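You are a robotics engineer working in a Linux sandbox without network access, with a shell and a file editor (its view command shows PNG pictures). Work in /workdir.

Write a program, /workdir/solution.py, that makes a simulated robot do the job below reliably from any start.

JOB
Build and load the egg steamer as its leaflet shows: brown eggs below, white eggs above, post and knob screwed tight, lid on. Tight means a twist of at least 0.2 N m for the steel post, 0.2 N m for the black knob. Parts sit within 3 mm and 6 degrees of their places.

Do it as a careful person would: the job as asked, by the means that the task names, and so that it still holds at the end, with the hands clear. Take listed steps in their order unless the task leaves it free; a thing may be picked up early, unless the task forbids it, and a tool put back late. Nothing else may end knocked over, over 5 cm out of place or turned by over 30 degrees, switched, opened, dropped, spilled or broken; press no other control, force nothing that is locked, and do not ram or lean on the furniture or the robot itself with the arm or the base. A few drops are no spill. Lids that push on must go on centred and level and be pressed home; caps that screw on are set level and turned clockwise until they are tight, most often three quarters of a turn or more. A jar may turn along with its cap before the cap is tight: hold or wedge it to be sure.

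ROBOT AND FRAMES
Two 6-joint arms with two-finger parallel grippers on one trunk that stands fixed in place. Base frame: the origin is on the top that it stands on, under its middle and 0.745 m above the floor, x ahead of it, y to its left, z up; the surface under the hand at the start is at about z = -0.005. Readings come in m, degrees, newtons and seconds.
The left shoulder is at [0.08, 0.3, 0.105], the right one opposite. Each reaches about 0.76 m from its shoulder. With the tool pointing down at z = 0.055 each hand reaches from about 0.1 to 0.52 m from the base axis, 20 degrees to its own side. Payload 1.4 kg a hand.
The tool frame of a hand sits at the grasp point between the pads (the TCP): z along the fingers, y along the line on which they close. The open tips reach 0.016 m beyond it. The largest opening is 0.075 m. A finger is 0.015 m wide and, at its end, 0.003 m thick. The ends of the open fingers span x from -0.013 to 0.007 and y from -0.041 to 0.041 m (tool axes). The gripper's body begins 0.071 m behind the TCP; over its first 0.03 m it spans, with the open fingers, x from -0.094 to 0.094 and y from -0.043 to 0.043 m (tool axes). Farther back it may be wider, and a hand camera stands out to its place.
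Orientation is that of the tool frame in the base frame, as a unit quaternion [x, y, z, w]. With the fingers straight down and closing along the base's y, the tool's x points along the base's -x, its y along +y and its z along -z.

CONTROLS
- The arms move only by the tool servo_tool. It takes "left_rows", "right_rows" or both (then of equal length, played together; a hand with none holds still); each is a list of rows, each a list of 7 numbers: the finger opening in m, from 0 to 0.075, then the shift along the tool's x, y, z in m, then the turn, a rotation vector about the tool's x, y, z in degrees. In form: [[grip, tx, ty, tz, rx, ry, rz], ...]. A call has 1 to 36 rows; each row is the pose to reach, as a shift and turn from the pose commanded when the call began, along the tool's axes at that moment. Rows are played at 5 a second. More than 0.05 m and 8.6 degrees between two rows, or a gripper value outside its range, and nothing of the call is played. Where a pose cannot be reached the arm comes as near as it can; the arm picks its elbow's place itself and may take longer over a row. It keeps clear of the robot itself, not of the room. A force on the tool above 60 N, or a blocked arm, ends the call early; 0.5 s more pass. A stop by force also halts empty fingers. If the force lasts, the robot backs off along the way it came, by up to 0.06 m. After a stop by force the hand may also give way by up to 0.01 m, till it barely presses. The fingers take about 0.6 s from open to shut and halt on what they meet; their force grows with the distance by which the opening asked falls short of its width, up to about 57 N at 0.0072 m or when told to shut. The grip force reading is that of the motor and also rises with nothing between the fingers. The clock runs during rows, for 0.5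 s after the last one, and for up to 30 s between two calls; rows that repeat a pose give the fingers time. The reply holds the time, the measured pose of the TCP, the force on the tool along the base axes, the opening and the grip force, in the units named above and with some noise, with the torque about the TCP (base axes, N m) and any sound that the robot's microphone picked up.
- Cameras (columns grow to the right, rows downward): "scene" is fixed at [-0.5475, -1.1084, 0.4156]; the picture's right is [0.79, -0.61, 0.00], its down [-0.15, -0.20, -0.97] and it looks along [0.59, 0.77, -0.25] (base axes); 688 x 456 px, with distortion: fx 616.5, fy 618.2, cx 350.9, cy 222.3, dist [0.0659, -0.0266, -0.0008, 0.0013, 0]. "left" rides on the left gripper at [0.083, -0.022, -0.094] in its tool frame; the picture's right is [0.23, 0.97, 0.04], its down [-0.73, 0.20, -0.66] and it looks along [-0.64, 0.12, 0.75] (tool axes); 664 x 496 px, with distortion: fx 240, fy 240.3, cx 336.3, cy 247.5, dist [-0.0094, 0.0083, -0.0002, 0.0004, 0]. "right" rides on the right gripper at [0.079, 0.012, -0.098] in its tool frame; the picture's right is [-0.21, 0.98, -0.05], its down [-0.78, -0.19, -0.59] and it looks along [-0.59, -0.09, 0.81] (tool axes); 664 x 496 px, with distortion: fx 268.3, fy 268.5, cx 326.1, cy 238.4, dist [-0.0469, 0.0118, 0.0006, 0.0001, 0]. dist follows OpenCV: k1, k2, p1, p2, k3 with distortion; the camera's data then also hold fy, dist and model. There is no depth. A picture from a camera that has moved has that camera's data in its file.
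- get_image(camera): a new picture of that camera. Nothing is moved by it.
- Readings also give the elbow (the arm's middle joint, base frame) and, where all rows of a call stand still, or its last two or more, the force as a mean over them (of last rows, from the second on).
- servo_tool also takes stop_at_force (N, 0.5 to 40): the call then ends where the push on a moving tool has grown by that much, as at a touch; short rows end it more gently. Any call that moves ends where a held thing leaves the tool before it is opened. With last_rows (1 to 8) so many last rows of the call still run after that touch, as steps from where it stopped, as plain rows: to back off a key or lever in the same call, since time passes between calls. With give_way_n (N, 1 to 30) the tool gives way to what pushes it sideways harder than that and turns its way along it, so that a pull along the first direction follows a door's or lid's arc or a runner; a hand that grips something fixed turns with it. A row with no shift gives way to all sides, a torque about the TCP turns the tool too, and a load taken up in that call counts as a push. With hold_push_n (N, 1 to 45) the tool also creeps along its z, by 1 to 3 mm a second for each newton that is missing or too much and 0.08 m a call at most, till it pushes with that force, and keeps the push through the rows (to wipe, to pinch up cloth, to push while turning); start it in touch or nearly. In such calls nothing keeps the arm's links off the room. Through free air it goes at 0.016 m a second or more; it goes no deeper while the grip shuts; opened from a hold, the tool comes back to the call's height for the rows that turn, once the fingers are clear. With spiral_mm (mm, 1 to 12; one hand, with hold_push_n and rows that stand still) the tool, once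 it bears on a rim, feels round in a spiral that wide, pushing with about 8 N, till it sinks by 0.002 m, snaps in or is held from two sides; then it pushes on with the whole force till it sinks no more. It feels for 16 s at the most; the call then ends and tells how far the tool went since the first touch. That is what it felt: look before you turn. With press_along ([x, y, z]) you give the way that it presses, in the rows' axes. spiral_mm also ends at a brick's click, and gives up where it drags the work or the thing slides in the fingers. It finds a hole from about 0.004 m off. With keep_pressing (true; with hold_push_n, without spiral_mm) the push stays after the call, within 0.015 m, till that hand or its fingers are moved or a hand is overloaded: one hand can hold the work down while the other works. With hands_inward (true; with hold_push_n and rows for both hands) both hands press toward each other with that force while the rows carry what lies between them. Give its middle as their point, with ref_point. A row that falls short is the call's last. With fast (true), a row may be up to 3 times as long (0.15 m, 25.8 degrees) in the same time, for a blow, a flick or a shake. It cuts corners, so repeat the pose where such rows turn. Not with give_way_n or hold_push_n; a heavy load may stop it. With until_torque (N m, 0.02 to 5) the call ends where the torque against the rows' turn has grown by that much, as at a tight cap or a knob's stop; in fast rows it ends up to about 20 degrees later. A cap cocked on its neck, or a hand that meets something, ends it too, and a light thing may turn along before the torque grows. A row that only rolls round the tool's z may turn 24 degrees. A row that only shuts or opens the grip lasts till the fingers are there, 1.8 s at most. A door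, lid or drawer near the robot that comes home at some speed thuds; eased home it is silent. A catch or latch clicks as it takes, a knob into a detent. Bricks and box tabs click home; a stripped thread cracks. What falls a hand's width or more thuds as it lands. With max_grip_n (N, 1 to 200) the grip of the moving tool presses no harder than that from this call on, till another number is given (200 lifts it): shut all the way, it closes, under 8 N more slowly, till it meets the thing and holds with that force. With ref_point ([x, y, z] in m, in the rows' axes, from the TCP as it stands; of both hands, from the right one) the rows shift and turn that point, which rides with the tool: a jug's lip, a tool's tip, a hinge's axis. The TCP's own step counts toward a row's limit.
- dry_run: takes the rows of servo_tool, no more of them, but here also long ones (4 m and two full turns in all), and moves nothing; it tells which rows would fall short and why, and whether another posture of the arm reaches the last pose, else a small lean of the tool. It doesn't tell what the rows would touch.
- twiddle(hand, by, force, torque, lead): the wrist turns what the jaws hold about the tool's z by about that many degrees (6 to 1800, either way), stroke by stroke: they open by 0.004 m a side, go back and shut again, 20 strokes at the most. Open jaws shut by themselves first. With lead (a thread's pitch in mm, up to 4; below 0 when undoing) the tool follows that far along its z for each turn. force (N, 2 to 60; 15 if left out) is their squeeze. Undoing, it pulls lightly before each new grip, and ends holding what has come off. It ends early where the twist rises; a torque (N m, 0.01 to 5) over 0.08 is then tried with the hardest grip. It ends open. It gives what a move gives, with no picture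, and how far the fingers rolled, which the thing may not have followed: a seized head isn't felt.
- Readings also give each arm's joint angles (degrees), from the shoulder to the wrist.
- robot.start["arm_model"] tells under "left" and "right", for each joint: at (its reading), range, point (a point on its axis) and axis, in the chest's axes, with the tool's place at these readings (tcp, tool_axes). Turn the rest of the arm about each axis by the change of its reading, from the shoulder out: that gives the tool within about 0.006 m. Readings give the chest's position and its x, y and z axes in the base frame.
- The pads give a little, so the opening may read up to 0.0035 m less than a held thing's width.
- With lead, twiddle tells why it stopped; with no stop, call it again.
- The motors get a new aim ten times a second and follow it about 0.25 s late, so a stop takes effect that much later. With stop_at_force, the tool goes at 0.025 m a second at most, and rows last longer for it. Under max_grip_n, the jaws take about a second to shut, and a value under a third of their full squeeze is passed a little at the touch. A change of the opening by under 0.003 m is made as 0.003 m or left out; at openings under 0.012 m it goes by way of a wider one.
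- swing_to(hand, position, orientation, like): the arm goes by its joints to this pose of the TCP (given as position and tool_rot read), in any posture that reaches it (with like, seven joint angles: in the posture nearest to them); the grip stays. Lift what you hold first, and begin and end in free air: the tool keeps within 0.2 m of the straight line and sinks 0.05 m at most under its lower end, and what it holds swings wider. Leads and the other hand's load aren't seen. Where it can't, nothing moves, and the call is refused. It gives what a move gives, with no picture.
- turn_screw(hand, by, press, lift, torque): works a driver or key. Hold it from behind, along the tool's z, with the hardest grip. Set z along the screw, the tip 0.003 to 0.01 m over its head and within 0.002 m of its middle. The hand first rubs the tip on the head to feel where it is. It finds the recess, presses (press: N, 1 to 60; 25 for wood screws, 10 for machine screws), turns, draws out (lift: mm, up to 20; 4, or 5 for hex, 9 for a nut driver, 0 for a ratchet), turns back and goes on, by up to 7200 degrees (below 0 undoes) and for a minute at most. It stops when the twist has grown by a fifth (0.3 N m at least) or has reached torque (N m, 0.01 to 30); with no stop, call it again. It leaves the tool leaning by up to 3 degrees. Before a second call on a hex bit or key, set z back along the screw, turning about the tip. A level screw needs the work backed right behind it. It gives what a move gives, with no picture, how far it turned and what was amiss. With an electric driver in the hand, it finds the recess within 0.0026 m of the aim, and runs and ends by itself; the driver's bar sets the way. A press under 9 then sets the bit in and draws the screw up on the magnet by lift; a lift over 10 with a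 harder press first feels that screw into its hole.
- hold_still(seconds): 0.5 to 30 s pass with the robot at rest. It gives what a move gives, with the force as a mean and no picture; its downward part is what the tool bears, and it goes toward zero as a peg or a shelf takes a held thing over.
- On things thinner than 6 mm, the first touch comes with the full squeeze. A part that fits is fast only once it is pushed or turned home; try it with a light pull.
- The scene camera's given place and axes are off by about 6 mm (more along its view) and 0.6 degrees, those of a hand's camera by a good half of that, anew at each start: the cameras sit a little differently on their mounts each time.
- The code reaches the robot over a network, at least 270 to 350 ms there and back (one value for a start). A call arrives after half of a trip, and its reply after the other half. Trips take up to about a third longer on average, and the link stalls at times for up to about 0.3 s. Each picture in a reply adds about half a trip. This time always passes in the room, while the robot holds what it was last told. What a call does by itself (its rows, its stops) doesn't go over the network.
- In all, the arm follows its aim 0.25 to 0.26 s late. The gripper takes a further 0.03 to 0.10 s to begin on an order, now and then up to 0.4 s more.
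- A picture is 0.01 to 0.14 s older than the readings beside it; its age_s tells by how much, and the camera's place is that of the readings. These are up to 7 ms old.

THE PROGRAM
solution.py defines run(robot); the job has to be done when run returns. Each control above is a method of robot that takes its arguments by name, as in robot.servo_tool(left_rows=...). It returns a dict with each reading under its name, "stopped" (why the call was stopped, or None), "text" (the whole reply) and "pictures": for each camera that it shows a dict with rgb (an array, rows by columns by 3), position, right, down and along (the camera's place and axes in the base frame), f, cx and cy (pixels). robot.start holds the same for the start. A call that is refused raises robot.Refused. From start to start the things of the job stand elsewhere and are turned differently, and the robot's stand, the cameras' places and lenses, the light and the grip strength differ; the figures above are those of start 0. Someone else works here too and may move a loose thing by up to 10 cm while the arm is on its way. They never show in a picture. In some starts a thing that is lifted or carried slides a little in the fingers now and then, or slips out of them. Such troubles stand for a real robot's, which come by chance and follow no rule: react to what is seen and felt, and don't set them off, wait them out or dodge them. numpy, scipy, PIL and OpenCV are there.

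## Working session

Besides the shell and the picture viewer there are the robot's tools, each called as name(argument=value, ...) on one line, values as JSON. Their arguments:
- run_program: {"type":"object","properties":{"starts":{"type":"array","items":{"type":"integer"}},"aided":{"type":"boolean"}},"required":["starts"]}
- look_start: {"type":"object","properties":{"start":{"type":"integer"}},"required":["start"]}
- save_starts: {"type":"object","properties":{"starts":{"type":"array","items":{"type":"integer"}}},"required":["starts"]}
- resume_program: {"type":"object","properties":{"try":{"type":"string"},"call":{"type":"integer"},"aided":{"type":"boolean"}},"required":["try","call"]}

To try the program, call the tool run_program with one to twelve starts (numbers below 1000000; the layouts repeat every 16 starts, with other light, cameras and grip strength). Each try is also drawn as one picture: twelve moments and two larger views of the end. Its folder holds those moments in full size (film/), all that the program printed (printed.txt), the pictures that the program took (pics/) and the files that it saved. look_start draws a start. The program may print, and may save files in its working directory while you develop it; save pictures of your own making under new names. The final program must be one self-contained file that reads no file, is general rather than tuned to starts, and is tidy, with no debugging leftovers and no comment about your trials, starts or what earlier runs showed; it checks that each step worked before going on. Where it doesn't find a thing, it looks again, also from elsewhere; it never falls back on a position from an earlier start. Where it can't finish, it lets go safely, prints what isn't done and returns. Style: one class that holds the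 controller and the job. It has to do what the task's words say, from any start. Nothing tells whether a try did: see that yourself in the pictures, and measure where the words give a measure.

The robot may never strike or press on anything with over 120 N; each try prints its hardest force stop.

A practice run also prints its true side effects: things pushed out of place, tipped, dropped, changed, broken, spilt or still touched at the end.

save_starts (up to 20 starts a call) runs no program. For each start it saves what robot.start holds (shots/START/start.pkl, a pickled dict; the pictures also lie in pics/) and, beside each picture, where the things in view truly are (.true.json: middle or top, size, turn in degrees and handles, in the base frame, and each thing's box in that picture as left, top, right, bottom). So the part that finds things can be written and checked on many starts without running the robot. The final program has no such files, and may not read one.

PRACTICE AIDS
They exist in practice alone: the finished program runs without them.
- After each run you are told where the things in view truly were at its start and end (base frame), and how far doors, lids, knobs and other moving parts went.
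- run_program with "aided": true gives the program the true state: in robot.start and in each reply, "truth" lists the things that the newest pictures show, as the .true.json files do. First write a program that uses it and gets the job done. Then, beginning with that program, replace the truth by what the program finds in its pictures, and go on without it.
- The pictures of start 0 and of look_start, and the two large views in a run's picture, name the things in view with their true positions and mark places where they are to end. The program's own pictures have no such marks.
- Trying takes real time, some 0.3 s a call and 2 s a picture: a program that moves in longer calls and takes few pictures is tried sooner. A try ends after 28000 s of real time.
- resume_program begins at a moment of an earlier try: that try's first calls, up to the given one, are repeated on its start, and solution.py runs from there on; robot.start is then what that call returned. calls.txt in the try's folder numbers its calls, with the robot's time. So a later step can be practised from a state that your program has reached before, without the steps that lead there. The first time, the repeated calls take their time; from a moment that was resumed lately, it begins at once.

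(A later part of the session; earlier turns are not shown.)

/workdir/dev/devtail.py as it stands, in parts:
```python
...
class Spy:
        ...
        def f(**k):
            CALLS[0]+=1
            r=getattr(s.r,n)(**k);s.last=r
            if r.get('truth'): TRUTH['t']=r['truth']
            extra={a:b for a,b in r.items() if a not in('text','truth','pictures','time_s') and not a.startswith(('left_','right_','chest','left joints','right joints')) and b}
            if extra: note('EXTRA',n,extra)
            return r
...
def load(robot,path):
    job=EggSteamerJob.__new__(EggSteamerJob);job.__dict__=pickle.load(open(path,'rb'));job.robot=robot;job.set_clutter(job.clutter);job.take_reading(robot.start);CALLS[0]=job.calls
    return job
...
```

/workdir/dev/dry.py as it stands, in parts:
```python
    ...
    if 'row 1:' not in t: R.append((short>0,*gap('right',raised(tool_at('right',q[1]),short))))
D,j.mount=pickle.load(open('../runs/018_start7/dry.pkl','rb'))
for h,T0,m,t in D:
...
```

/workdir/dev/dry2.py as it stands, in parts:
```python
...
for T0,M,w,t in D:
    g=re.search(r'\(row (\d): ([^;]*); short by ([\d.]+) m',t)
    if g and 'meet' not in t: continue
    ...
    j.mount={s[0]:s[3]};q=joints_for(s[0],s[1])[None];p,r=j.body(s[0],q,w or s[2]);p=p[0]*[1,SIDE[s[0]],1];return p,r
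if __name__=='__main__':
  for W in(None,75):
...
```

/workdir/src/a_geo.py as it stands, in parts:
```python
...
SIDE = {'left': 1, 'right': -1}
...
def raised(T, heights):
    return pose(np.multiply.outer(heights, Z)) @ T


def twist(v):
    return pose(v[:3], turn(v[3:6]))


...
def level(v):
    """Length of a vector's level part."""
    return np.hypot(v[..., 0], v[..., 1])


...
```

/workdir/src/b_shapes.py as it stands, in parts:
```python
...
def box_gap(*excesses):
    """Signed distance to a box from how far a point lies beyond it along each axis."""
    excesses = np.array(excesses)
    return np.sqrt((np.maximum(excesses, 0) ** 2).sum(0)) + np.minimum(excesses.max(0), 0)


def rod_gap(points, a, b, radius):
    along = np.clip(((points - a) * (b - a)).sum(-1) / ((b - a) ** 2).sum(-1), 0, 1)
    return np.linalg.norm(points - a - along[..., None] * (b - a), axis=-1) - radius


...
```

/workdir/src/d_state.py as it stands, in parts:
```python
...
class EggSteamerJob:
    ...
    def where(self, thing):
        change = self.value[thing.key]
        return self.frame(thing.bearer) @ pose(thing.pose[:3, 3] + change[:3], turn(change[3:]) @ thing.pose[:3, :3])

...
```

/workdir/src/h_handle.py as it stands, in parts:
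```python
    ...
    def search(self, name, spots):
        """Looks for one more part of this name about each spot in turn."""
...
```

View /workdir/dev/m.png

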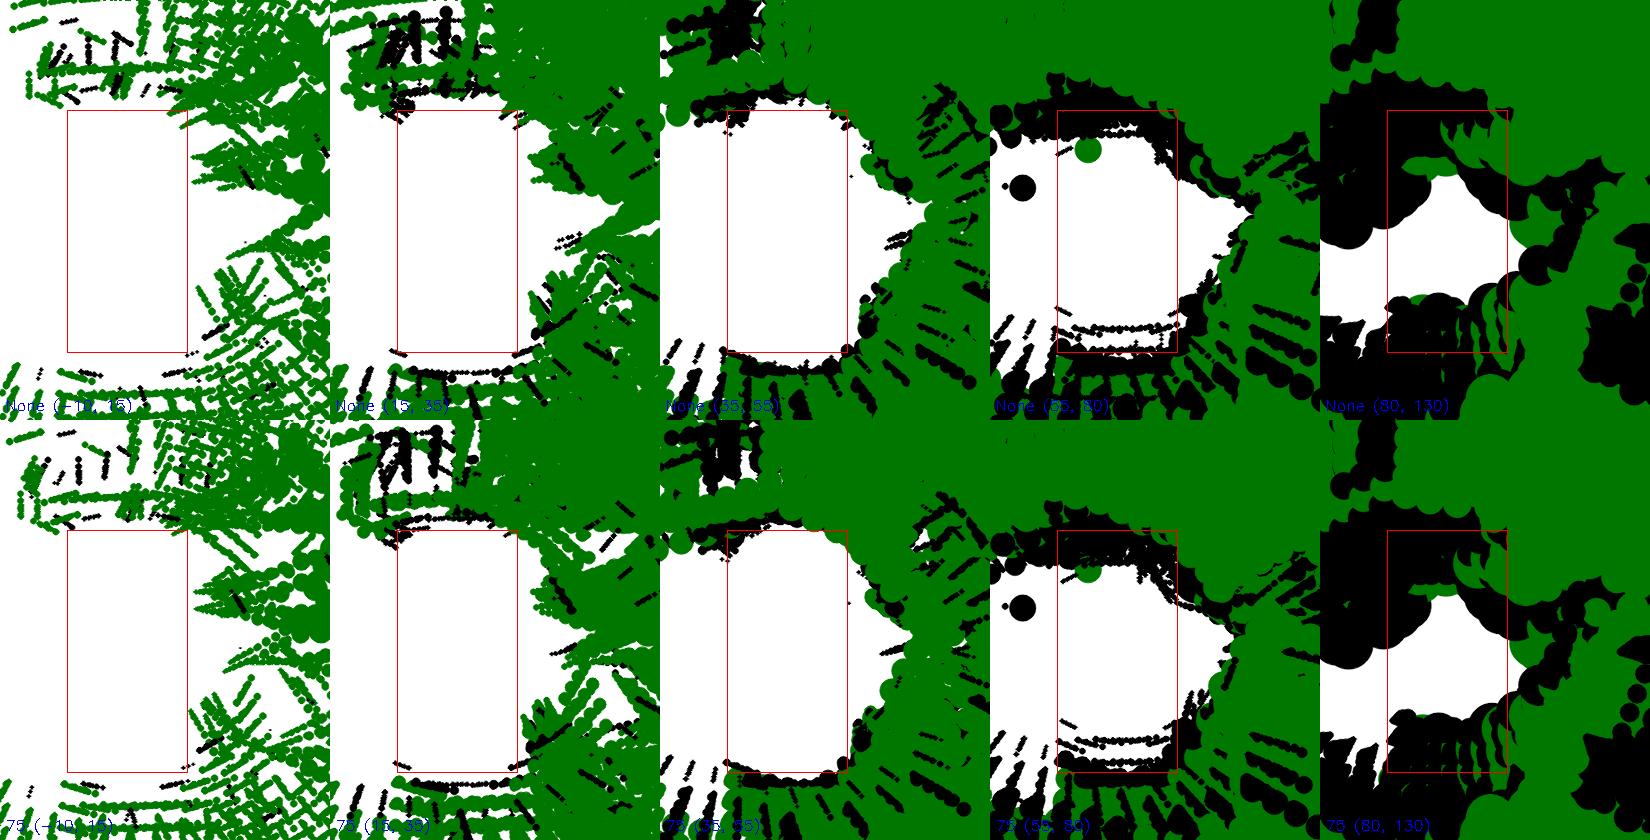

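```bash
cd /workdir/dev; export OMP_NUM_THREADS=1 OPENBLAS_NUM_THREADS=1; cat > dry4.py <<'E'
from dry2 import *
D,mount=pickle.load(open('../runs/018_start7/dry.pkl','rb'))
for h,T0,m,t in D:
    g=re.search(r'short by ([\d.]+) m',t);short=float(g[1])*1000 if g else 0
    if not g or 'meet' in t: S.append((h,T0@twist(m*(1-short/np.linalg.norm(m[:3]))),60,mount[h],int(short>0)))
S=[s for s in S if s[4]!=1 or len(sys.argv)>2]
T=np.array([s[1] for s in S]);sd=np.array([SIDE[s[0]] for s in S]);stop=np.array([s[4]>0 for s in S]);w=np.array([s[2] for s in S]);n=len(S)
def G(a,T=T):
    b=a[:13];f=a[13:21].reshape(2,4);c=a[21:].reshape(-1,3)
    L=np.vstack([f[:,:3],f[:,:3]*[1,-1,1],np.c_[c[:,0],0*c[:,0],c[:,1]]]);r=np.r_[f[:,3],f[:,3],c[:,2]]
    L=L+np.outer(np.r_[1,1,-1,-1,0*c[:,0]],Y)*b[12]*(w[:,None,None]-75)/2
    P=L@np.swapaxes(T[:,:3,:3],1,2)+T[:,None,:3,3];P[...,1]*=sd[:,None];x,y,z=np.moveaxis(P,-1,0)
    return np.array([box_gap(np.maximum(b[0]-x,x-b[1]),np.abs(y-300)-b[2],z-b[3]),rod_gap(P,np.array([60,300,0]),np.array([b[11],300,b[4]]),b[5]),
       rod_gap(P,0*Z,500*Z+b[6]*X,b[7]),box_gap(level(P-X*b[10])-b[8],z-b[9])])-r
def res(a):
    g=G(a).min((0,2));g2=G(a,raised(T,12)).min((0,2))
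    return np.r_[np.where(stop,g,np.minimum(g,0)),np.minimum(g2,0)*np.array([s[4]!=1 for s in S]),(a-a0)/60]
if __name__=='__main__':
  rng=np.random.default_rng(int(sys.argv[1]));best=None
  a0=np.r_[12,104,110,15,105,45,-60,25,55,35,0,60,0,  -5,40,-10,25, -35,45,-50,40, -44,-90,55,-44,-140,45,85,-100,30,-44,-200,45.]
  for i in range(25):
    a=(a0 if best is None or i%2 else best.x)+rng.normal(size=len(a0))*8*(np.arange(len(a0))!=12)
    for fs in(5,1.5): o=least_squares(res,a,loss='cauchy',f_scale=fs,max_nfev=40);a=o.x
    if best is None or o.cost<best.cost: best=o
  a=best.x;g=G(a);m=g.min((0,2));print(best.cost,a[:13]);print(a[13:21].reshape(2,4),a[21:].reshape(-1,3))
  print(np.histogram(m[stop],[-99,-12,-8,-5,-3,-1,1,3,5,8,12,99])[0],np.sort(m[~stop])[:8])
  print(((g==m[None,:,None])&stop[None,:,None]).sum(1))
E
(timeout 500 python3 dry4.py 1 >/tmp/a & timeout 500 python3 dry4.py 2 all >/tmp/b; wait); cat /tmp/a /tmp/b
```

```text
548.5847544075059 [  -7.16  124.42  143.49  113.73  107.85  100.32 -140.34   72.34  118.29  114.    -59.57   60.66   -0.05]
[[  0.29  37.9  -15.7  -21.77]
 [-54.24  74.21 -88.86 -19.83]] [[ -63.69  -67.36    1.92]
 [ -59.38 -165.48   24.25]
 [ 120.68  -57.74  -69.79]
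 [ -55.32 -197.04   19.47]]
[  2   3  10  12  48 118  40  16  24  19  23] [-4.88 -0.93 -0.76 -0.62 -0.48 -0.48 -0.46 -0.43]
[[103   0  80   0   3   0   0   0]
 [ 26  10  12   3   0   0  52   0]
 [  0   6   0   4   1   3   0   0]
 [  0   3   0   3   9   0   0   0]]
1475.0484398857586 [  13.96  106.74  122.63  103.97   85.67   83.52 -164.84   73.56   68.11   73.64    2.41   64.32    0.07]
[[ -0.12  41.33 -25.26  -2.61]
 [-77.3   49.2  -63.04  -5.26]] [[  -4.77  -12.51   -3.07]
 [ -51.11 -110.92   11.02]
 [ 106.04  -39.18  -41.74]
 [ -85.29 -116.44   -0.26]]
[  9  17  39  50 109 210  94  60  51  32  58] [-13.17 -12.8  -12.63  -9.01  -3.97  -3.66  -2.26  -1.6 ]
[[100   3  75   1  16   0   0   0]
 [134   0 120   0   4   0 126   0]
 [  9  42  12  42   0   0  13  15]
 [  5   1   6   4   1   0   0   0]]
```

```bash
cd /workdir; ls; wc -l src/*; cat build.sh; cat src/g_plan.py
```

```text
__pycache__
build.sh
dev
pics
runs
shots
solution.py
src
src_ctx1
src_ctx2
src_ctx3
start0
   128 src/a_geo.py
   211 src/b_shapes.py
   222 src/c_vision.py
    37 src/c_work.py
   275 src/d_state.py
   176 src/e_find.py
   109 src/f_move.py
   239 src/g_plan.py
   294 src/h_handle.py
   202 src/i_job.py
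     4 src/z_run.py
  1897 total
#!/bin/bash
# build.sh [experiment file]: dev build; without argument the final file
cd /workdir
if [ -n "$1" ]; then cat src/[a-x]_*.py dev/devtail.py "$1" > solution.py; else cat src/[a-z]_*.py | grep -v '^ *note(' > solution.py; fi
python3 -m py_compile solution.py && wc -l solution.py

    # ------------------------------------------------------------ keeping clear

    def set_clutter(self, heights):
        self.clutter = heights
        filled = heights[::2, ::2, None] > 3 + 6 * np.arange(52)
        self.clutter_gaps = 6 * ndimage.distance_transform_edt(~filled) - 6 * ndimage.distance_transform_edt(filled)

    def clutter_gap(self, points):
        cells = (points - np.r_[TABLE_GRID[0, 0], self.table + 3]) / 6
        return ndimage.map_coordinates(self.clutter_gaps, np.moveaxis(cells, -1, 0), order=1, mode='nearest')

    def held(self, hand):
        return next((thing for thing in self.things if thing.bearer == hand), None)

    def body(self, hand, q, opening, load=None):
        """Centres and radii of balls that fill a hand, its load and its forearm, for each posture."""
        balls = gripper_balls(opening, self.mount[hand][:3, 3])
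        if load:
            hull = carry(inverse(self.tool(hand)) @ self.where(load), HULLS[load.kind] * self.scale)
            balls = np.vstack([balls, np.c_[hull, np.ones(len(hull))]])
        _, elbow, first, second = np.moveaxis(arm_points(hand, q), 1, 0)
        motor = second - 45 * (about(Z, q[:, 0]) @ about(Y, q[:, 1:4].sum(1)))[:, :3, 0]
        arm = np.stack([motor] + [first + share * (elbow - first) for share in (0, 0.25, 0.5, 0.75, 1)], 1)
        return (np.concatenate([carry(self.tool(hand, q), balls[:, :3]), arm], 1),
                np.r_[balls[:, 3], 38, 38, 36, 36, 40, 50])

    def gap_to(self, things, points):
        gaps = np.full(points.shape[:-1], 99.)
        for thing in things:
            near = (np.abs(points - self.middle(thing)) < EXTENT[thing.kind] * self.scale + 55).all(-1)
            local = carry(inverse(self.where(thing)), points[near]) / self.scale
            gaps[near] = np.minimum(gaps[near], part_gap(thing.kind, local, filled=True) * self.scale)
        return gaps

    def robot_gap(self, hand, q, points, other_q):
        """Distance to the mast, the pedestals, the arm's own upper arm, the other arm and the side of the work area."""
        other_tool = tool_at(OTHER[hand], other_q)
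        chain = np.vstack([arm_points(OTHER[hand], other_q), carry(other_tool, np.array([[-25, 0, -40], [45, 0, -95]]))])
        rods = [(0 * Z, 35 * Z, 66), (0 * Z, 105 * Z, 48), (0 * Z, 500 * Z - 60 * X, 38)]
        rods += [(top - depth * Z, top, radius) for top in SHOULDER.values() for depth, radius in ((90, 50), (1, 60))]
        gaps = np.min([rod_gap(points, *rod) for rod in rods + list(zip(chain, chain[1:], (50, 65, 65, 70, 55)))], 0)
        own = arm_points(hand, q)[:, None]
        gaps[:, :-6] = np.minimum(gaps[:, :-6], rod_gap(points[:, :-6], own[..., 0, :], own[..., 1, :], 46))
        gaps[:, -6:] -= 8
        x, y, z = np.moveaxis(points, -1, 0)
        feet = box_gap(np.abs(x - 58) - 48, np.abs(np.abs(y) - 300) - 112, z - 52) - 8
        fence = 130 + max([410] + [SIDE[hand] * self.middle(thing)[1] for thing in self.things])
        return np.minimum(np.minimum(gaps, feet) - self.caution, fence - SIDE[hand] * y)

    def room(self, hand, q, floor):
        """How much room an open hand, its load and its arm have in each posture, also over a level floor."""
        points, radii = self.body(hand, q, 75, self.held(hand))
        others = [thing for thing in self.things if thing.bearer != hand]
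        return (np.min([self.gap_to(others, points), self.clutter_gap(points), points[..., 2] - self.table - floor,
                        self.robot_gap(hand, q, points, posture(OTHER[hand], *PARKED))], 0) - radii).min(1)

    def standoff(self, hand, tool, distance):
        """A posture up to this far back and up from a tool pose."""
        backs = pose(np.outer(np.linspace(distance, 0, 6), unit(Z - tool[:3, 2])))
        q = np.clip(self.joints(hand, backs @ tool), JOINT_LOW, JOINT_HIGH)
        room = self.room(hand, q, 0)
        return q[np.argmax(room >= min(room[-1], 20))]

    def find_path(self, hand, goal):
        """A smooth path of the joints that keeps its distance from everything, or as much of it as its ends allow."""
        start, load = self.q[hand], self.held(hand)
        others = [thing for thing in self.things if thing is not load]

        def path(bows, count=44):
            s = np.linspace(0, 1, count)[:, None]
            return start + (goal - start) * s * s * (3 - 2 * s) + np.sin(np.pi * s * [1, 2, 3]) @ bows

        def rate(bows):
            q = path(bows)
            points, radii = self.body(hand, q, max(self.opening[hand], self.jaws[hand]), load)
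            hard = np.min([self.gap_to(others, points), points[..., 2] - self.table,
                           self.robot_gap(hand, q, points, self.q[OTHER[hand]])], 0)
            gaps = np.array([hard, self.clutter_gap(points), points[..., 2] - self.table - HEADROOM]) - radii
            ends = [gaps[:, [end]] - 2 + np.multiply.outer([0.25, 0.25, 0.5], np.linalg.norm(points - points[end], axis=2))
                    for end in (0, -1)]
            wanted = np.minimum(np.min(ends, 0), 26)
            crowding = (np.maximum(wanted - gaps, 0).max(2) ** 2).sum(1) @ [1, 0.3, 0.1]
            safe = (gaps[0] > np.minimum(gaps[0, [0, -1]].min(0) - 2.5, 0.35 * wanted[0])).all()
            beyond = np.maximum(min(2, *leeway(q[[0, -1]])) - leeway(q), 0)
            length = np.linalg.norm(np.diff(points[:, [0, -5]], axis=0), axis=2).sum() + 60 * np.abs(np.diff(q, axis=0)).sum()
            return length + crowding + 30 * beyond.sum(), safe and beyond.max() < 1, crowding < 50

        lifts = [np.outer([1, skew, 0.25], [0, -lift, -lift * share, 0, 0, 0]) * DEG
                 for lift in (4, 9, 16, 28) for share in (0, 1) for skew in (-0.4, 0, 0.4)] + [np.zeros((3, 6))]
        (cost, safe, roomy), bows = min(((rate(bows), bows) for bows in lifts), key=lambda trial: trial[0][0])
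        for attempt in range(500):
            if safe and (roomy or attempt > 120):
                break
            nudge = np.outer(self.random.normal(size=3), self.random.normal(size=6) * [1, 1, 1, 2, 2, 2])
            trial = bows + nudge * (self.random.random(6) < 0.5) * self.random.choice([0.7, 2, 6]) * DEG
            rating = rate(trial)
            if rating[0] < cost:
                (cost, safe, roomy), bows = rating, trial
        note('path', attempt, cost, safe, roomy)
        if not safe:
            raise RuntimeError(f'the {hand} arm has no free way')
        q = path(bows, 200)
        moves = np.hypot(np.linalg.norm(np.diff(tool_at(hand, q)[:, :3, 3], axis=0), axis=1) / 24,
                         np.linalg.norm(np.diff(q, axis=0), axis=1) / (9 * DEG))
        marks = np.r_[0, np.cumsum(moves)]
        eased = marks[-1] * (1 - np.cos(np.linspace(0, np.pi, 4 + int(marks[-1]))[1:])) / 2
        return np.array([np.interp(eased, marks, joint) for joint in q.T]).T

    # ------------------------------------------------------------ choosing grasps

    def rate_poses(self, hand, tools, thing, T, opening, lift):
        """How awkward tool poses are at a thing that is at pose T, with the way straight up; infinite if impossible."""
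        q = self.joints(hand, raised(tools[:, None], np.array([0, 0.4, 1]) * lift))
        room, costs = leeway(q).min(1), np.full(len(tools), np.inf)
        able = room > 1
        if not able.any():
            return costs
        q = q[able].reshape(-1, 6)
        points, radii = self.body(hand, q, opening)
        back = np.abs(carry(inverse(self.tool(hand, q[0])), points[0])[:, 2] - 12)
        others = [other for other in self.things if other is not thing and other.bearer not in list(SIDE)]
        floor = np.minimum(points[..., 2] - self.table, self.gap_to([o for o in others if o.kind == 'rack'], points))
        own = part_gap(thing.kind, carry(inverse(T), points[::3]).reshape(-1, 3) / self.scale) * self.scale
        floor[::3] = np.minimum(floor[::3], own.reshape(-1, len(radii)))
        around = np.minimum(self.gap_to([o for o in others if o.kind != 'rack'], points),
                            self.robot_gap(hand, q, points, posture(OTHER[hand], *PARKED)))
        shares = np.array([(floor - radii) / np.clip(0.2 * back - 1, 0.5, 14), (around - radii) / np.minimum(7 + 0.1 * back, 18),
                           (self.clutter_gap(points) - radii) / np.minimum(7 + 0.1 * back, 18)])
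        crowding = np.clip(1 - shares.reshape(3, able.sum(), -1).min(2), 0, None)
        costs[able] = np.where(crowding[:2].max(0) < 0.85, 10 * (crowding[:2] ** 2).sum(0) + 10 * np.log1p(crowding[2] ** 2)
                               + 4 * np.exp(-room[able] / 5), np.inf)
        for barred in self.barred[hand]:
            costs[able] += 12 * np.exp(-((q[::3] - barred) ** 2).sum(1) / (25 * DEG) ** 2)
        return costs

    def jaw_gap(self, thing, loosely=False):
        """The opening with which to close in on a thing, or just to let it loose."""
        grip = HOLDS[thing.kind]
        return min(75, grip.width * self.scale + grip.spare * (0.5 if loosely and thing.kind == 'egg' else 1))

    def grasps(self, hand, thing, T):
        """The best grasp, as cost and tool pose, for each lean of the tool against the thing's axis."""
        grip, lying = HOLDS[thing.kind], tilt(T) > 20 * DEG
        squared = T @ about(Z, bearing(T[2]))
        leaning = pose(grip.points[:, None] * self.scale) @ about(Y, -LEANS) @ FINGERS_DOWN @ pose(-grip.depth * Z)
        tools = squared @ about(Z, YAWS) @ leaning.reshape(-1, 1, 4, 4)
        askew = np.abs(tools[..., 2, 1])
        tried = (tools[..., 2, 2] < -0.4) & (askew < (0.45 if thing.kind == 'egg' else 0.15))
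        costs = np.full(tried.shape, np.inf)
        costs[tried] = self.rate_poses(hand, tools[tried], thing, T, self.jaw_gap(thing), self.hover(thing, T))
        costs += 6 * askew * lying + 2 * (1 + tools[..., 2, 2])
        return [(row.min(), poses[row.argmin()]) for row, poses in zip(costs, tools) if np.isfinite(row.min())]

    def hover(self, thing, T):
        return HOLDS[thing.kind].hover * self.scale * (0.6 if thing.kind == 'post' and tilt(T) > 1 else 1)

    def placing(self, hand, thing, grasp, seat):
        """The best way, as cost and the thing's pose, to bring it to a seat with this grasp (tool in thing's frame)."""
        T = self.frame(seat.bearer) @ seat.pose
        turns = seat.turns if tilt(T) < 0.3 else bearing(T[2]) - bearing(grasp[:3, 1]) + np.array([-90, 90]) * DEG
        poses = T @ about(Z, turns)
        costs = self.rate_poses(hand, poses @ grasp, thing, T, self.jaw_gap(thing, loosely=True), seat.lift)
        return costs.min(), poses[costs.argmin()]

    def plan(self, thing, T, seat):
        """The best way to take a thing at pose T to a seat in one go."""
        best = SimpleNamespace(cost=np.inf, thing=thing, seat=seat)
        options = [(cost, hand, tool) for hand in SIDE for cost, tool in self.grasps(hand, thing, T)]
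        for cost, hand, tool in sorted(options, key=lambda option: option[0]):
            grasp = inverse(T) @ tool
            if cost < best.cost and (tilt(seat.pose) > 0.3 or tilt(grasp @ FINGERS_DOWN) < MOST_LEAN):
                cost += self.placing(hand, thing, grasp, seat)[0]
                if cost < best.cost:
                    best = SimpleNamespace(cost=cost, thing=thing, seat=seat, hand=hand, grasp=grasp)
        return best

    def seat(self, kind, bearer, T, turns=YAWS, final=True):
        """A place for a part: its pose at scale 1 on the table or another part, and how it may be turned there."""
        return SimpleNamespace(bearer=bearer, pose=pose(T[:3, 3] * self.scale, T[:3, :3]), turns=turns, final=final,
                               lift=(25 if bearer == 'table' else HOLDS[kind].entry) * self.scale)

    def free_seats(self, thing, count):
        """Random bare places on the table where a thing can stand or lie."""
        spots = np.c_[self.random.uniform([120, -480], [480, 480], (1500, 2)), np.full(1500, self.table + 8)]
        others = [other for other in self.things if other is not thing]
        room = np.min([self.clutter_gap(spots), *(level(spots - shoulder) - 120 for shoulder in SHOULDER.values()),
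                       *(level(spots - self.middle(other)) - EXTENT[other.kind] * self.scale for other in others)], 0)
        room -= EXTENT[thing.kind] * self.scale
        for spot in self.random.choice(spots[room >= min(np.sort(room)[-40], 15)], count):
            lying = thing.kind in ('post', 'egg') and tilt(self.where(thing)) > 1 and self.random.random() < 0.7
            yield self.seat(thing.kind, 'table', pose(spot * [1, 1, 0] / self.scale)
                            @ self.random.choice(rest_poses(thing.kind, lying)), final=False)

    def stops(self, thing, seat):
        """Places, with their costs, where a thing may wait for a new grasp. An egg does best aslant in its own hole."""
        if thing.kind == 'egg':
            for slant, heading in itertools.product((35, 50, 65, 85), YAWS):
                T = pose(seat.pose[:3, 3] / self.scale) @ about(Z, heading) @ about(Y, slant * DEG)
                if T[:2, 2] @ unit(T[:2, 3]) > -0.6:
                    yield 1 + slant / 40, self.seat('egg', seat.bearer, T, final=False)
        for stop in self.free_seats(thing, 600):
            yield 16 if thing.kind == 'egg' else 4, stop

    def plan_relay(self, plan):
        """The first leg of a way to a plan's seat with a stop between, if that beats the plan."""
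        thing, best = plan.thing, plan
        if any(self.grasps(hand, thing, self.where(thing)) for hand in SIDE):
            for tried, (onward, stop) in enumerate(self.stops(thing, plan.seat)):
                if best.cost < max(onward, 3.5 + 0.04 * tried):
                    break
                onward += self.plan(thing, self.frame(stop.bearer) @ stop.pose, plan.seat).cost
                if onward < best.cost:
                    leg = self.plan(thing, self.where(thing), stop)
                    leg.cost += onward
                    best = leg if leg.cost < best.cost else best
        return best

    def choose(self, things, seats):
        """Shares the seats out among the things and gives the plan to begin with."""
        if things[0].bearer != 'table':
            things, seats = things[:1], [min(seats, key=lambda seat: apart(seat.pose, things[0].pose))]
        plans = [[self.plan(thing, self.where(thing), seat) for seat in seats] for thing in things]
        pairs = zip(*linear_sum_assignment([[min(plan.cost, 40) for plan in row] for row in plans]))
        plan = min((plans[i][j] for i, j in pairs), key=lambda plan: plan.cost)
        return plan if plan.cost < 5 else self.plan_relay(plan)

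    def plan_stroke(self, thing, height):
        """The hand, first grasp and span of the best clockwise stroke on a screw that is gripped at this height."""
        T, strokes = self.where(thing), [(np.inf, None, None, 0)]
        for hand, lean in itertools.product(SIDE, (0, 8, -8, 16, -16, 28, -28, 42)):
            grasps = pose(Z * height) @ about(Z, -YAWS) @ about(Y, -lean * DEG) @ FINGERS_DOWN @ pose(-10 * Z)
            costs = self.rate_poses(hand, T @ grasps, thing, T, self.jaw_gap(thing), 22) + abs(lean) / 12
            wrist = self.joints(hand, T @ grasps)[:, 5]
            for first, count in itertools.product(range(len(YAWS)), range(5, 16, 2)):
                run = (first + np.arange(count)) % len(YAWS)
                if np.abs(np.diff(wrist[run])).max() < 1:
                    strokes.append((costs[run].max() + 30 / count, hand, grasps[first], YAWS[count - 1]))
        return min(strokes, key=lambda stroke: stroke[0])[1:]
```

```bash
cd /workdir; cat src/a_geo.py src/c_work.py; cat dev/dry2.py; cat dev/dry4.py; cat dev/x5.py
```

```text
"""Builds and loads the egg steamer. Lengths are in mm and angles in radians unless named otherwise."""
import itertools
from types import SimpleNamespace

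import cv2
import numpy as np
from scipy import ndimage
from scipy.optimize import linear_sum_assignment
from scipy.spatial.transform import Rotation

DEG = np.pi / 180
X, Y, Z = np.eye(3)
SIDE = {'left': 1, 'right': -1}
OTHER = {'left': 'right', 'right': 'left'}


# ---------------------------------------------------------------- poses and arm geometry

def unit(v):
    return v / (np.linalg.norm(v, axis=-1, keepdims=True) + 1e-12)


def turn(vector):
    return cv2.Rodrigues(np.asarray(vector, float))[0]


def pose(place=(0, 0, 0), axes=np.eye(3)):
    T = np.zeros(np.shape(place)[:-1] + (4, 4))
    T[..., :3, :3], T[..., :3, 3], T[..., 3, 3] = axes, place, 1
    return T


def about(axis, angles):
    """Poses that turn about an axis through the origin."""
    x, y, z = axis
    K, angles = np.array([[0, -z, y, 0], [z, 0, -x, 0], [-y, x, 0, 0], [0] * 4]), np.asarray(angles)[..., None, None]
    return np.eye(4) + np.sin(angles) * K + (1 - np.cos(angles)) * (K @ K)


def inverse(T):
    return np.linalg.inv(T)


def swung(T, place, angles):
    """A pose turned about the plumb line through a place."""
    return pose(place) @ about(Z, angles) @ pose(-place) @ T


def raised(T, heights):
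    return pose(np.multiply.outer(heights, Z)) @ T


def twist(v):
    return pose(v[:3], turn(v[3:6]))


def untwist(T):
    return np.r_[T[:3, 3], Rotation.from_matrix(T[:3, :3]).as_rotvec()]


def carry(T, points):
    return points @ np.swapaxes(T[..., :3, :3], -1, -2) + (T[..., None, :3, 3] if points.ndim > 1 else T[..., :3, 3])


def bearing(v):
    return np.arctan2(v[..., 1], v[..., 0])


def level(v):
    """Length of a vector's level part."""
    return np.hypot(v[..., 0], v[..., 1])


def wrap(angle, period=2 * np.pi):
    return (angle + period / 2) % period - period / 2


def tilt(T):
    return np.arccos(np.clip(T[2, 2], -1, 1))


def apart(A, B):
    return level(A[:3, 3] - B[:3, 3])


SHOULDER = {hand: np.array([60., 300 * side, 105]) for hand, side in SIDE.items()}
LINKS = SHOULDER_LINK, UPPER_ARM, FOREARM, WRIST_LINK = 20, 264, 252.2, 74
ELBOW_BEND = 13.77 * DEG
WRIST_TO_TOOL = np.array([44, 0, 166.3])
JOINT_LOW = np.array([-147.8, -87.8, 20, -87.8, -87.8, -117.8]) * DEG
JOINT_HIGH = np.array([147.8, 117.8, 175, 87.8, 87.8, 117.8]) * DEG
FINGERS_DOWN = pose(axes=np.diag([-1., 1, -1]))


def arm_points(hand, q):
    """Shoulder, elbow and the two wrist joints."""
    slopes = np.cumsum(q[..., :4] * [0, 1, 1, 1], -1) + [np.pi / 2, 0, -ELBOW_BEND, 0]
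    out, up = np.cumsum(LINKS * np.sin(slopes), -1), np.cumsum(LINKS * np.cos(slopes), -1)
    return SHOULDER[hand] + np.stack([out * np.cos(q[..., :1]), out * np.sin(q[..., :1]), up], -1)


def tool_at(hand, q):
    wrist = about(Z, q[..., 0]) @ about(Y, q[..., 1:4].sum(-1)) @ about(X, q[..., 4]) @ about(Z, q[..., 5])
    return pose(arm_points(hand, q)[..., 3, :] + carry(wrist, WRIST_TO_TOOL), wrist[..., :3, :3])


def joints_for(hand, T):
    """Elbow-up joint angles for a tool pose; beyond the reach the elbow comes out straight."""
    wrist = carry(T, -WRIST_TO_TOOL) - SHOULDER[hand]
    M = about(Z, -bearing(wrist)) @ T
    slope = np.arctan2(M[..., 0, 2], M[..., 2, 2]) % (2 * np.pi)
    out, up = level(wrist) - SHOULDER_LINK - WRIST_LINK * np.sin(slope), wrist[..., 2] - WRIST_LINK * np.cos(slope)
    bend = np.arccos(np.clip((out ** 2 + up ** 2 - UPPER_ARM ** 2 - FOREARM ** 2) / (2 * UPPER_ARM * FOREARM), -1, 1))
    lift = np.arctan2(out, up) - np.arctan2(FOREARM * np.sin(bend), UPPER_ARM + FOREARM * np.cos(bend))
    return np.stack([bearing(wrist), lift, bend + ELBOW_BEND, slope - lift - bend - ELBOW_BEND,
                     -np.arcsin(np.clip(M[..., 1, 2], -1, 1)), np.arctan2(M[..., 1, 0], M[..., 1, 1])], -1)


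def leeway(q):
    """Degrees left to the nearest joint limit."""
    return np.minimum(q - JOINT_LOW, JOINT_HIGH - q).min(-1) / DEG


def posture(hand, inward, reach, height, yaw, lean):
    """Joint angles from polar figures about the shoulder, with the angles in degrees."""
    way, place = -SIDE[hand] * DEG, np.stack([reach, 0 * reach, height], -1)
    return joints_for(hand, pose(SHOULDER[hand] * [1, 1, 0]) @ about(Z, inward * way) @ pose(place)
                      @ about(Z, yaw * way) @ about(Y, -lean * DEG) @ FINGERS_DOWN)


# ---------------------------------------------------------------- how the arms move and the parts are held

DRAG = np.array([0.25, 0.5, 0.4, 0.3, 0.3, 0.3]) * DEG
RUN_UP = np.array([1.1, -1.8, -1.5, 0, 0, 1.3]) * DEG
STIFFNESS = np.array([80, 80, 80, 10, 10, 10]) * 1000
YAWS = np.arange(0, 360, 12) * DEG
LEANS = np.array([-125, -110, -90, -70, -60, -50, -42, -34, -25, -16, -8, 0, 8, 16, 24, 32, 40, 46, 52, 58, 64, 75, 90, 110]) * DEG
PARKED = (-60, 150, 240, 0, 26)
SURVEY = [(0, 300, 220, 0, 22, 0), (40, 260, 220, 0, 22, 0), (50, 220, 160, 20, 2, 75), (55, 200, 160, 90, 0, 75),
          (-25, 230, 160, 85, 0, 75), (0, 220, 135, 0, -6, 0), (40, 230, 160, -85, 0, 75), (-25, 220, 170, -85, 10, 75),
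          (-25, 250, 200, -25, 20, 0)]
SEARCH_SPOTS = [(x, y, 0) for x in (560, 120, 340) for y in (-440, -150, 150, 440)] + [(-40, -430, 0), (-40, 430, 0)]
MOST_LEAN = 72 * DEG
HEADROOM = 65
TIGHT = 0.2
ATTEMPTS = 7


def hold(points, depth, width, spare, force, weight, hover, entry):
    """Points of a part that may go between the pads and how far beyond the TCP, the jaws' figures, the part's
    rough weight in newtons, and how high the hand hovers over a grasp and the part over its seat."""
    return SimpleNamespace(points=np.array(points, float), depth=depth, width=width, spare=spare, force=force,
                           weight=weight, hover=hover, entry=entry)


HOLDS = {
    'rack': hold([(0, 0, 11.5)], 8.5, 21.2, 22, 30, 0.35, 25, 36),
    'post': hold([(0, 0, 38)], 10, 17, 22, 45, 0.65, 45, 22),
    'knob': hold([(0, 0, 11)], 8.5, 22.6, 22, 30, 0.1, 30, 22),
    'collar': hold([(0, 65.2, 62), (0, -65.2, 62)], 8.5, 2.8, 24, 45, 1.25, 32, 108),
    'lid': hold([(0, 0, 70.5)], 8.5, 26.2, 22, 45, 1.25, 25, 58),
    'egg': hold([(0, 0, -2)], 5, 41.6, 20, 10, 0.5, 48, 24),
}
SEAT_HEIGHTS = {'lower rack': 32.9, 'post': 47.5, 'collar': 31.8, 'upper rack': 100, 'knob': 115, 'lid': 68.6, 'egg': 19.8}
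STUD, SKIRT = 9.5, 7
from off import *
import re
from scipy.optimize import least_squares
S=[]
D,mount=pickle.load(open('../runs/021_start31/dry.pkl','rb'))
for T0,M,w,t in D:
    g=re.search(r'\(row (\d): ([^;]*); short by ([\d.]+) m',t)
    if g and 'meet' not in t: continue
    if g and g[1]=='1': T=T0@twist(M[0]*(1-1000*float(g[3])/np.linalg.norm(M[0][:3])))
    else: T=raised(T0@twist(M[1]),1000*float(g[3]) if g else 0)
    S.append(('left',T,w*1000,mount['left'],int(g[1]) if g else 0))
D,mount=pickle.load(open('../runs/020_start53/dry.pkl','rb'))
for x,y,yaw,q,t in D:
    g=re.search(r'row 2: ([^;]*); short by ([\d.]+) m',t);short=float(g[2])*1000 if g else 0
    if 'row 1:' not in t: S.append(('right',raised(tool_at('right',q[1]),short),60,mount['right'],2*(short>0)))
j=cached(7);j.tool=lambda h,q:tool_at(h,q)
def pts(s,w=None):
    j.mount={s[0]:s[3]};q=joints_for(s[0],s[1])[None];p,r=j.body(s[0],q,w or s[2]);p=p[0]*[1,SIDE[s[0]],1];return p,r
if __name__=='__main__':
  for W in(None,75):
    A=[s for s in S if s[4]==2];P=np.array([pts(s,W)[0] for s in A]);r=pts(A[0])[1]
    def gaps(a,P=P):
        x,y,z=np.moveaxis(P,-1,0)
        return box_gap(np.maximum(a[0]-x,x-a[1]),np.abs(y-300)-a[2],z-a[3])-r-a[4]
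    a=least_squares(lambda a:gaps(a).min(1),[10,106,112,52,8],loss='cauchy',f_scale=1.5).x
    G=gaps(a);g=G.min(1);k=G.argmin(1);print(W,a,np.histogram(g,[-99,-12,-8,-5,-3,-1,1,3,5,8,12,99])[0])
    B=gripper_balls(0,np.zeros(3))
    for kk in sorted(set(k)):
        if (k==kk).sum()>3: print('  ',kk,B[kk].round() if kk<len(B) else '',(k==kk).sum(),np.percentile(g[k==kk],[0,25,50,75,100]).round(1))
    print('free',np.sort(gaps(a,np.array([pts(s,W)[0] for s in S if not s[4]])).min(1))[:12])
from dry2 import *
D,mount=pickle.load(open('../runs/018_start7/dry.pkl','rb'))
for h,T0,m,t in D:
    g=re.search(r'short by ([\d.]+) m',t);short=float(g[1])*1000 if g else 0
    if not g or 'meet' in t: S.append((h,T0@twist(m*(1-short/np.linalg.norm(m[:3]))),60,mount[h],int(short>0)))
S=[s for s in S if s[4]!=1 or len(sys.argv)>2]
T=np.array([s[1] for s in S]);sd=np.array([SIDE[s[0]] for s in S]);stop=np.array([s[4]>0 for s in S]);w=np.array([s[2] for s in S]);n=len(S)
def G(a,T=T):
    b=a[:13];f=a[13:21].reshape(2,4);c=a[21:].reshape(-1,3)
    L=np.vstack([f[:,:3],f[:,:3]*[1,-1,1],np.c_[c[:,0],0*c[:,0],c[:,1]]]);r=np.r_[f[:,3],f[:,3],c[:,2]]
    L=L+np.outer(np.r_[1,1,-1,-1,0*c[:,0]],Y)*b[12]*(w[:,None,None]-75)/2
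    P=L@np.swapaxes(T[:,:3,:3],1,2)+T[:,None,:3,3];P[...,1]*=sd[:,None];x,y,z=np.moveaxis(P,-1,0)
    return np.array([box_gap(np.maximum(b[0]-x,x-b[1]),np.abs(y-300)-b[2],z-b[3]),rod_gap(P,np.array([60,300,0]),np.array([b[11],300,b[4]]),b[5]),
       rod_gap(P,0*Z,500*Z+b[6]*X,b[7]),box_gap(level(P-X*b[10])-b[8],z-b[9])])-r
def res(a):
    g=G(a).min((0,2));g2=G(a,raised(T,12)).min((0,2))
    return np.r_[np.where(stop,g,np.minimum(g,0)),np.minimum(g2,0)*np.array([s[4]!=1 for s in S]),(a-a0)/60]
if __name__=='__main__':
  rng=np.random.default_rng(int(sys.argv[1]));best=None
  a0=np.r_[12,104,110,15,105,45,-60,25,55,35,0,60,0,  -5,40,-10,25, -35,45,-50,40, -44,-90,55,-44,-140,45,85,-100,30,-44,-200,45.]
  for i in range(25):
    a=(a0 if best is None or i%2 else best.x)+rng.normal(size=len(a0))*8*(np.arange(len(a0))!=12)
    for fs in(5,1.5): o=least_squares(res,a,loss='cauchy',f_scale=fs,max_nfev=40);a=o.x
    if best is None or o.cost<best.cost: best=o
  a=best.x;g=G(a);m=g.min((0,2));print(best.cost,a[:13]);print(a[13:21].reshape(2,4),a[21:].reshape(-1,3))
  print(np.histogram(m[stop],[-99,-12,-8,-5,-3,-1,1,3,5,8,12,99])[0],np.sort(m[~stop])[:8])
  print(((g==m[None,:,None])&stop[None,:,None]).sum(1))
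def experiment(robot):
    job=EggSteamerJob(robot);D=[];h='left';rng=np.random.default_rng(2)
    job.park('right')
    for P,c,n0 in(((85,220,170,0,0),(30,165),70),((85,220,170,70,0),(30,165),50),((85,220,170,-70,0),(30,165),50),((50,220,170,0,0),(122,215),60),((50,220,170,70,0),(122,215),60),((50,220,170,-70,0),(122,215),60),((-25,220,170,0,0),(150,343),40),((-25,220,170,70,0),(150,343),40),((-25,220,170,-70,0),(150,343),40)):
        try: job.travel(h,posture(h,*P))
        except RuntimeError as e: print(P,e)
        T0=tool_at(h,job.aim[h]);n=0
        for _ in range(20000):
            d=np.r_[c+rng.uniform(-16,16,2),0]-SHOULDER[h]
            F=(-bearing(d)/DEG,level(d),10,P[3]+rng.uniform(-45,45),rng.uniform(-45,35))
            q=posture(h,*F);T=tool_at(h,q);U=raised(T,70)
            if leeway(q)<1 or leeway(joints_for(h,U))<1: continue
            M=[untwist(inverse(T0)@a) for a in (U,T)];w=rng.choice([.048,.062])
            r=robot.r.dry_run(**{h+'_rows':[[w,*(m[:3]/1000),*(m[3:]/DEG)] for m in M]})
            D.append((T0,M,w,r['text']));n+=1
            if n>=n0: break
    pickle.dump((D,job.mount),open('dry.pkl','wb'))
```

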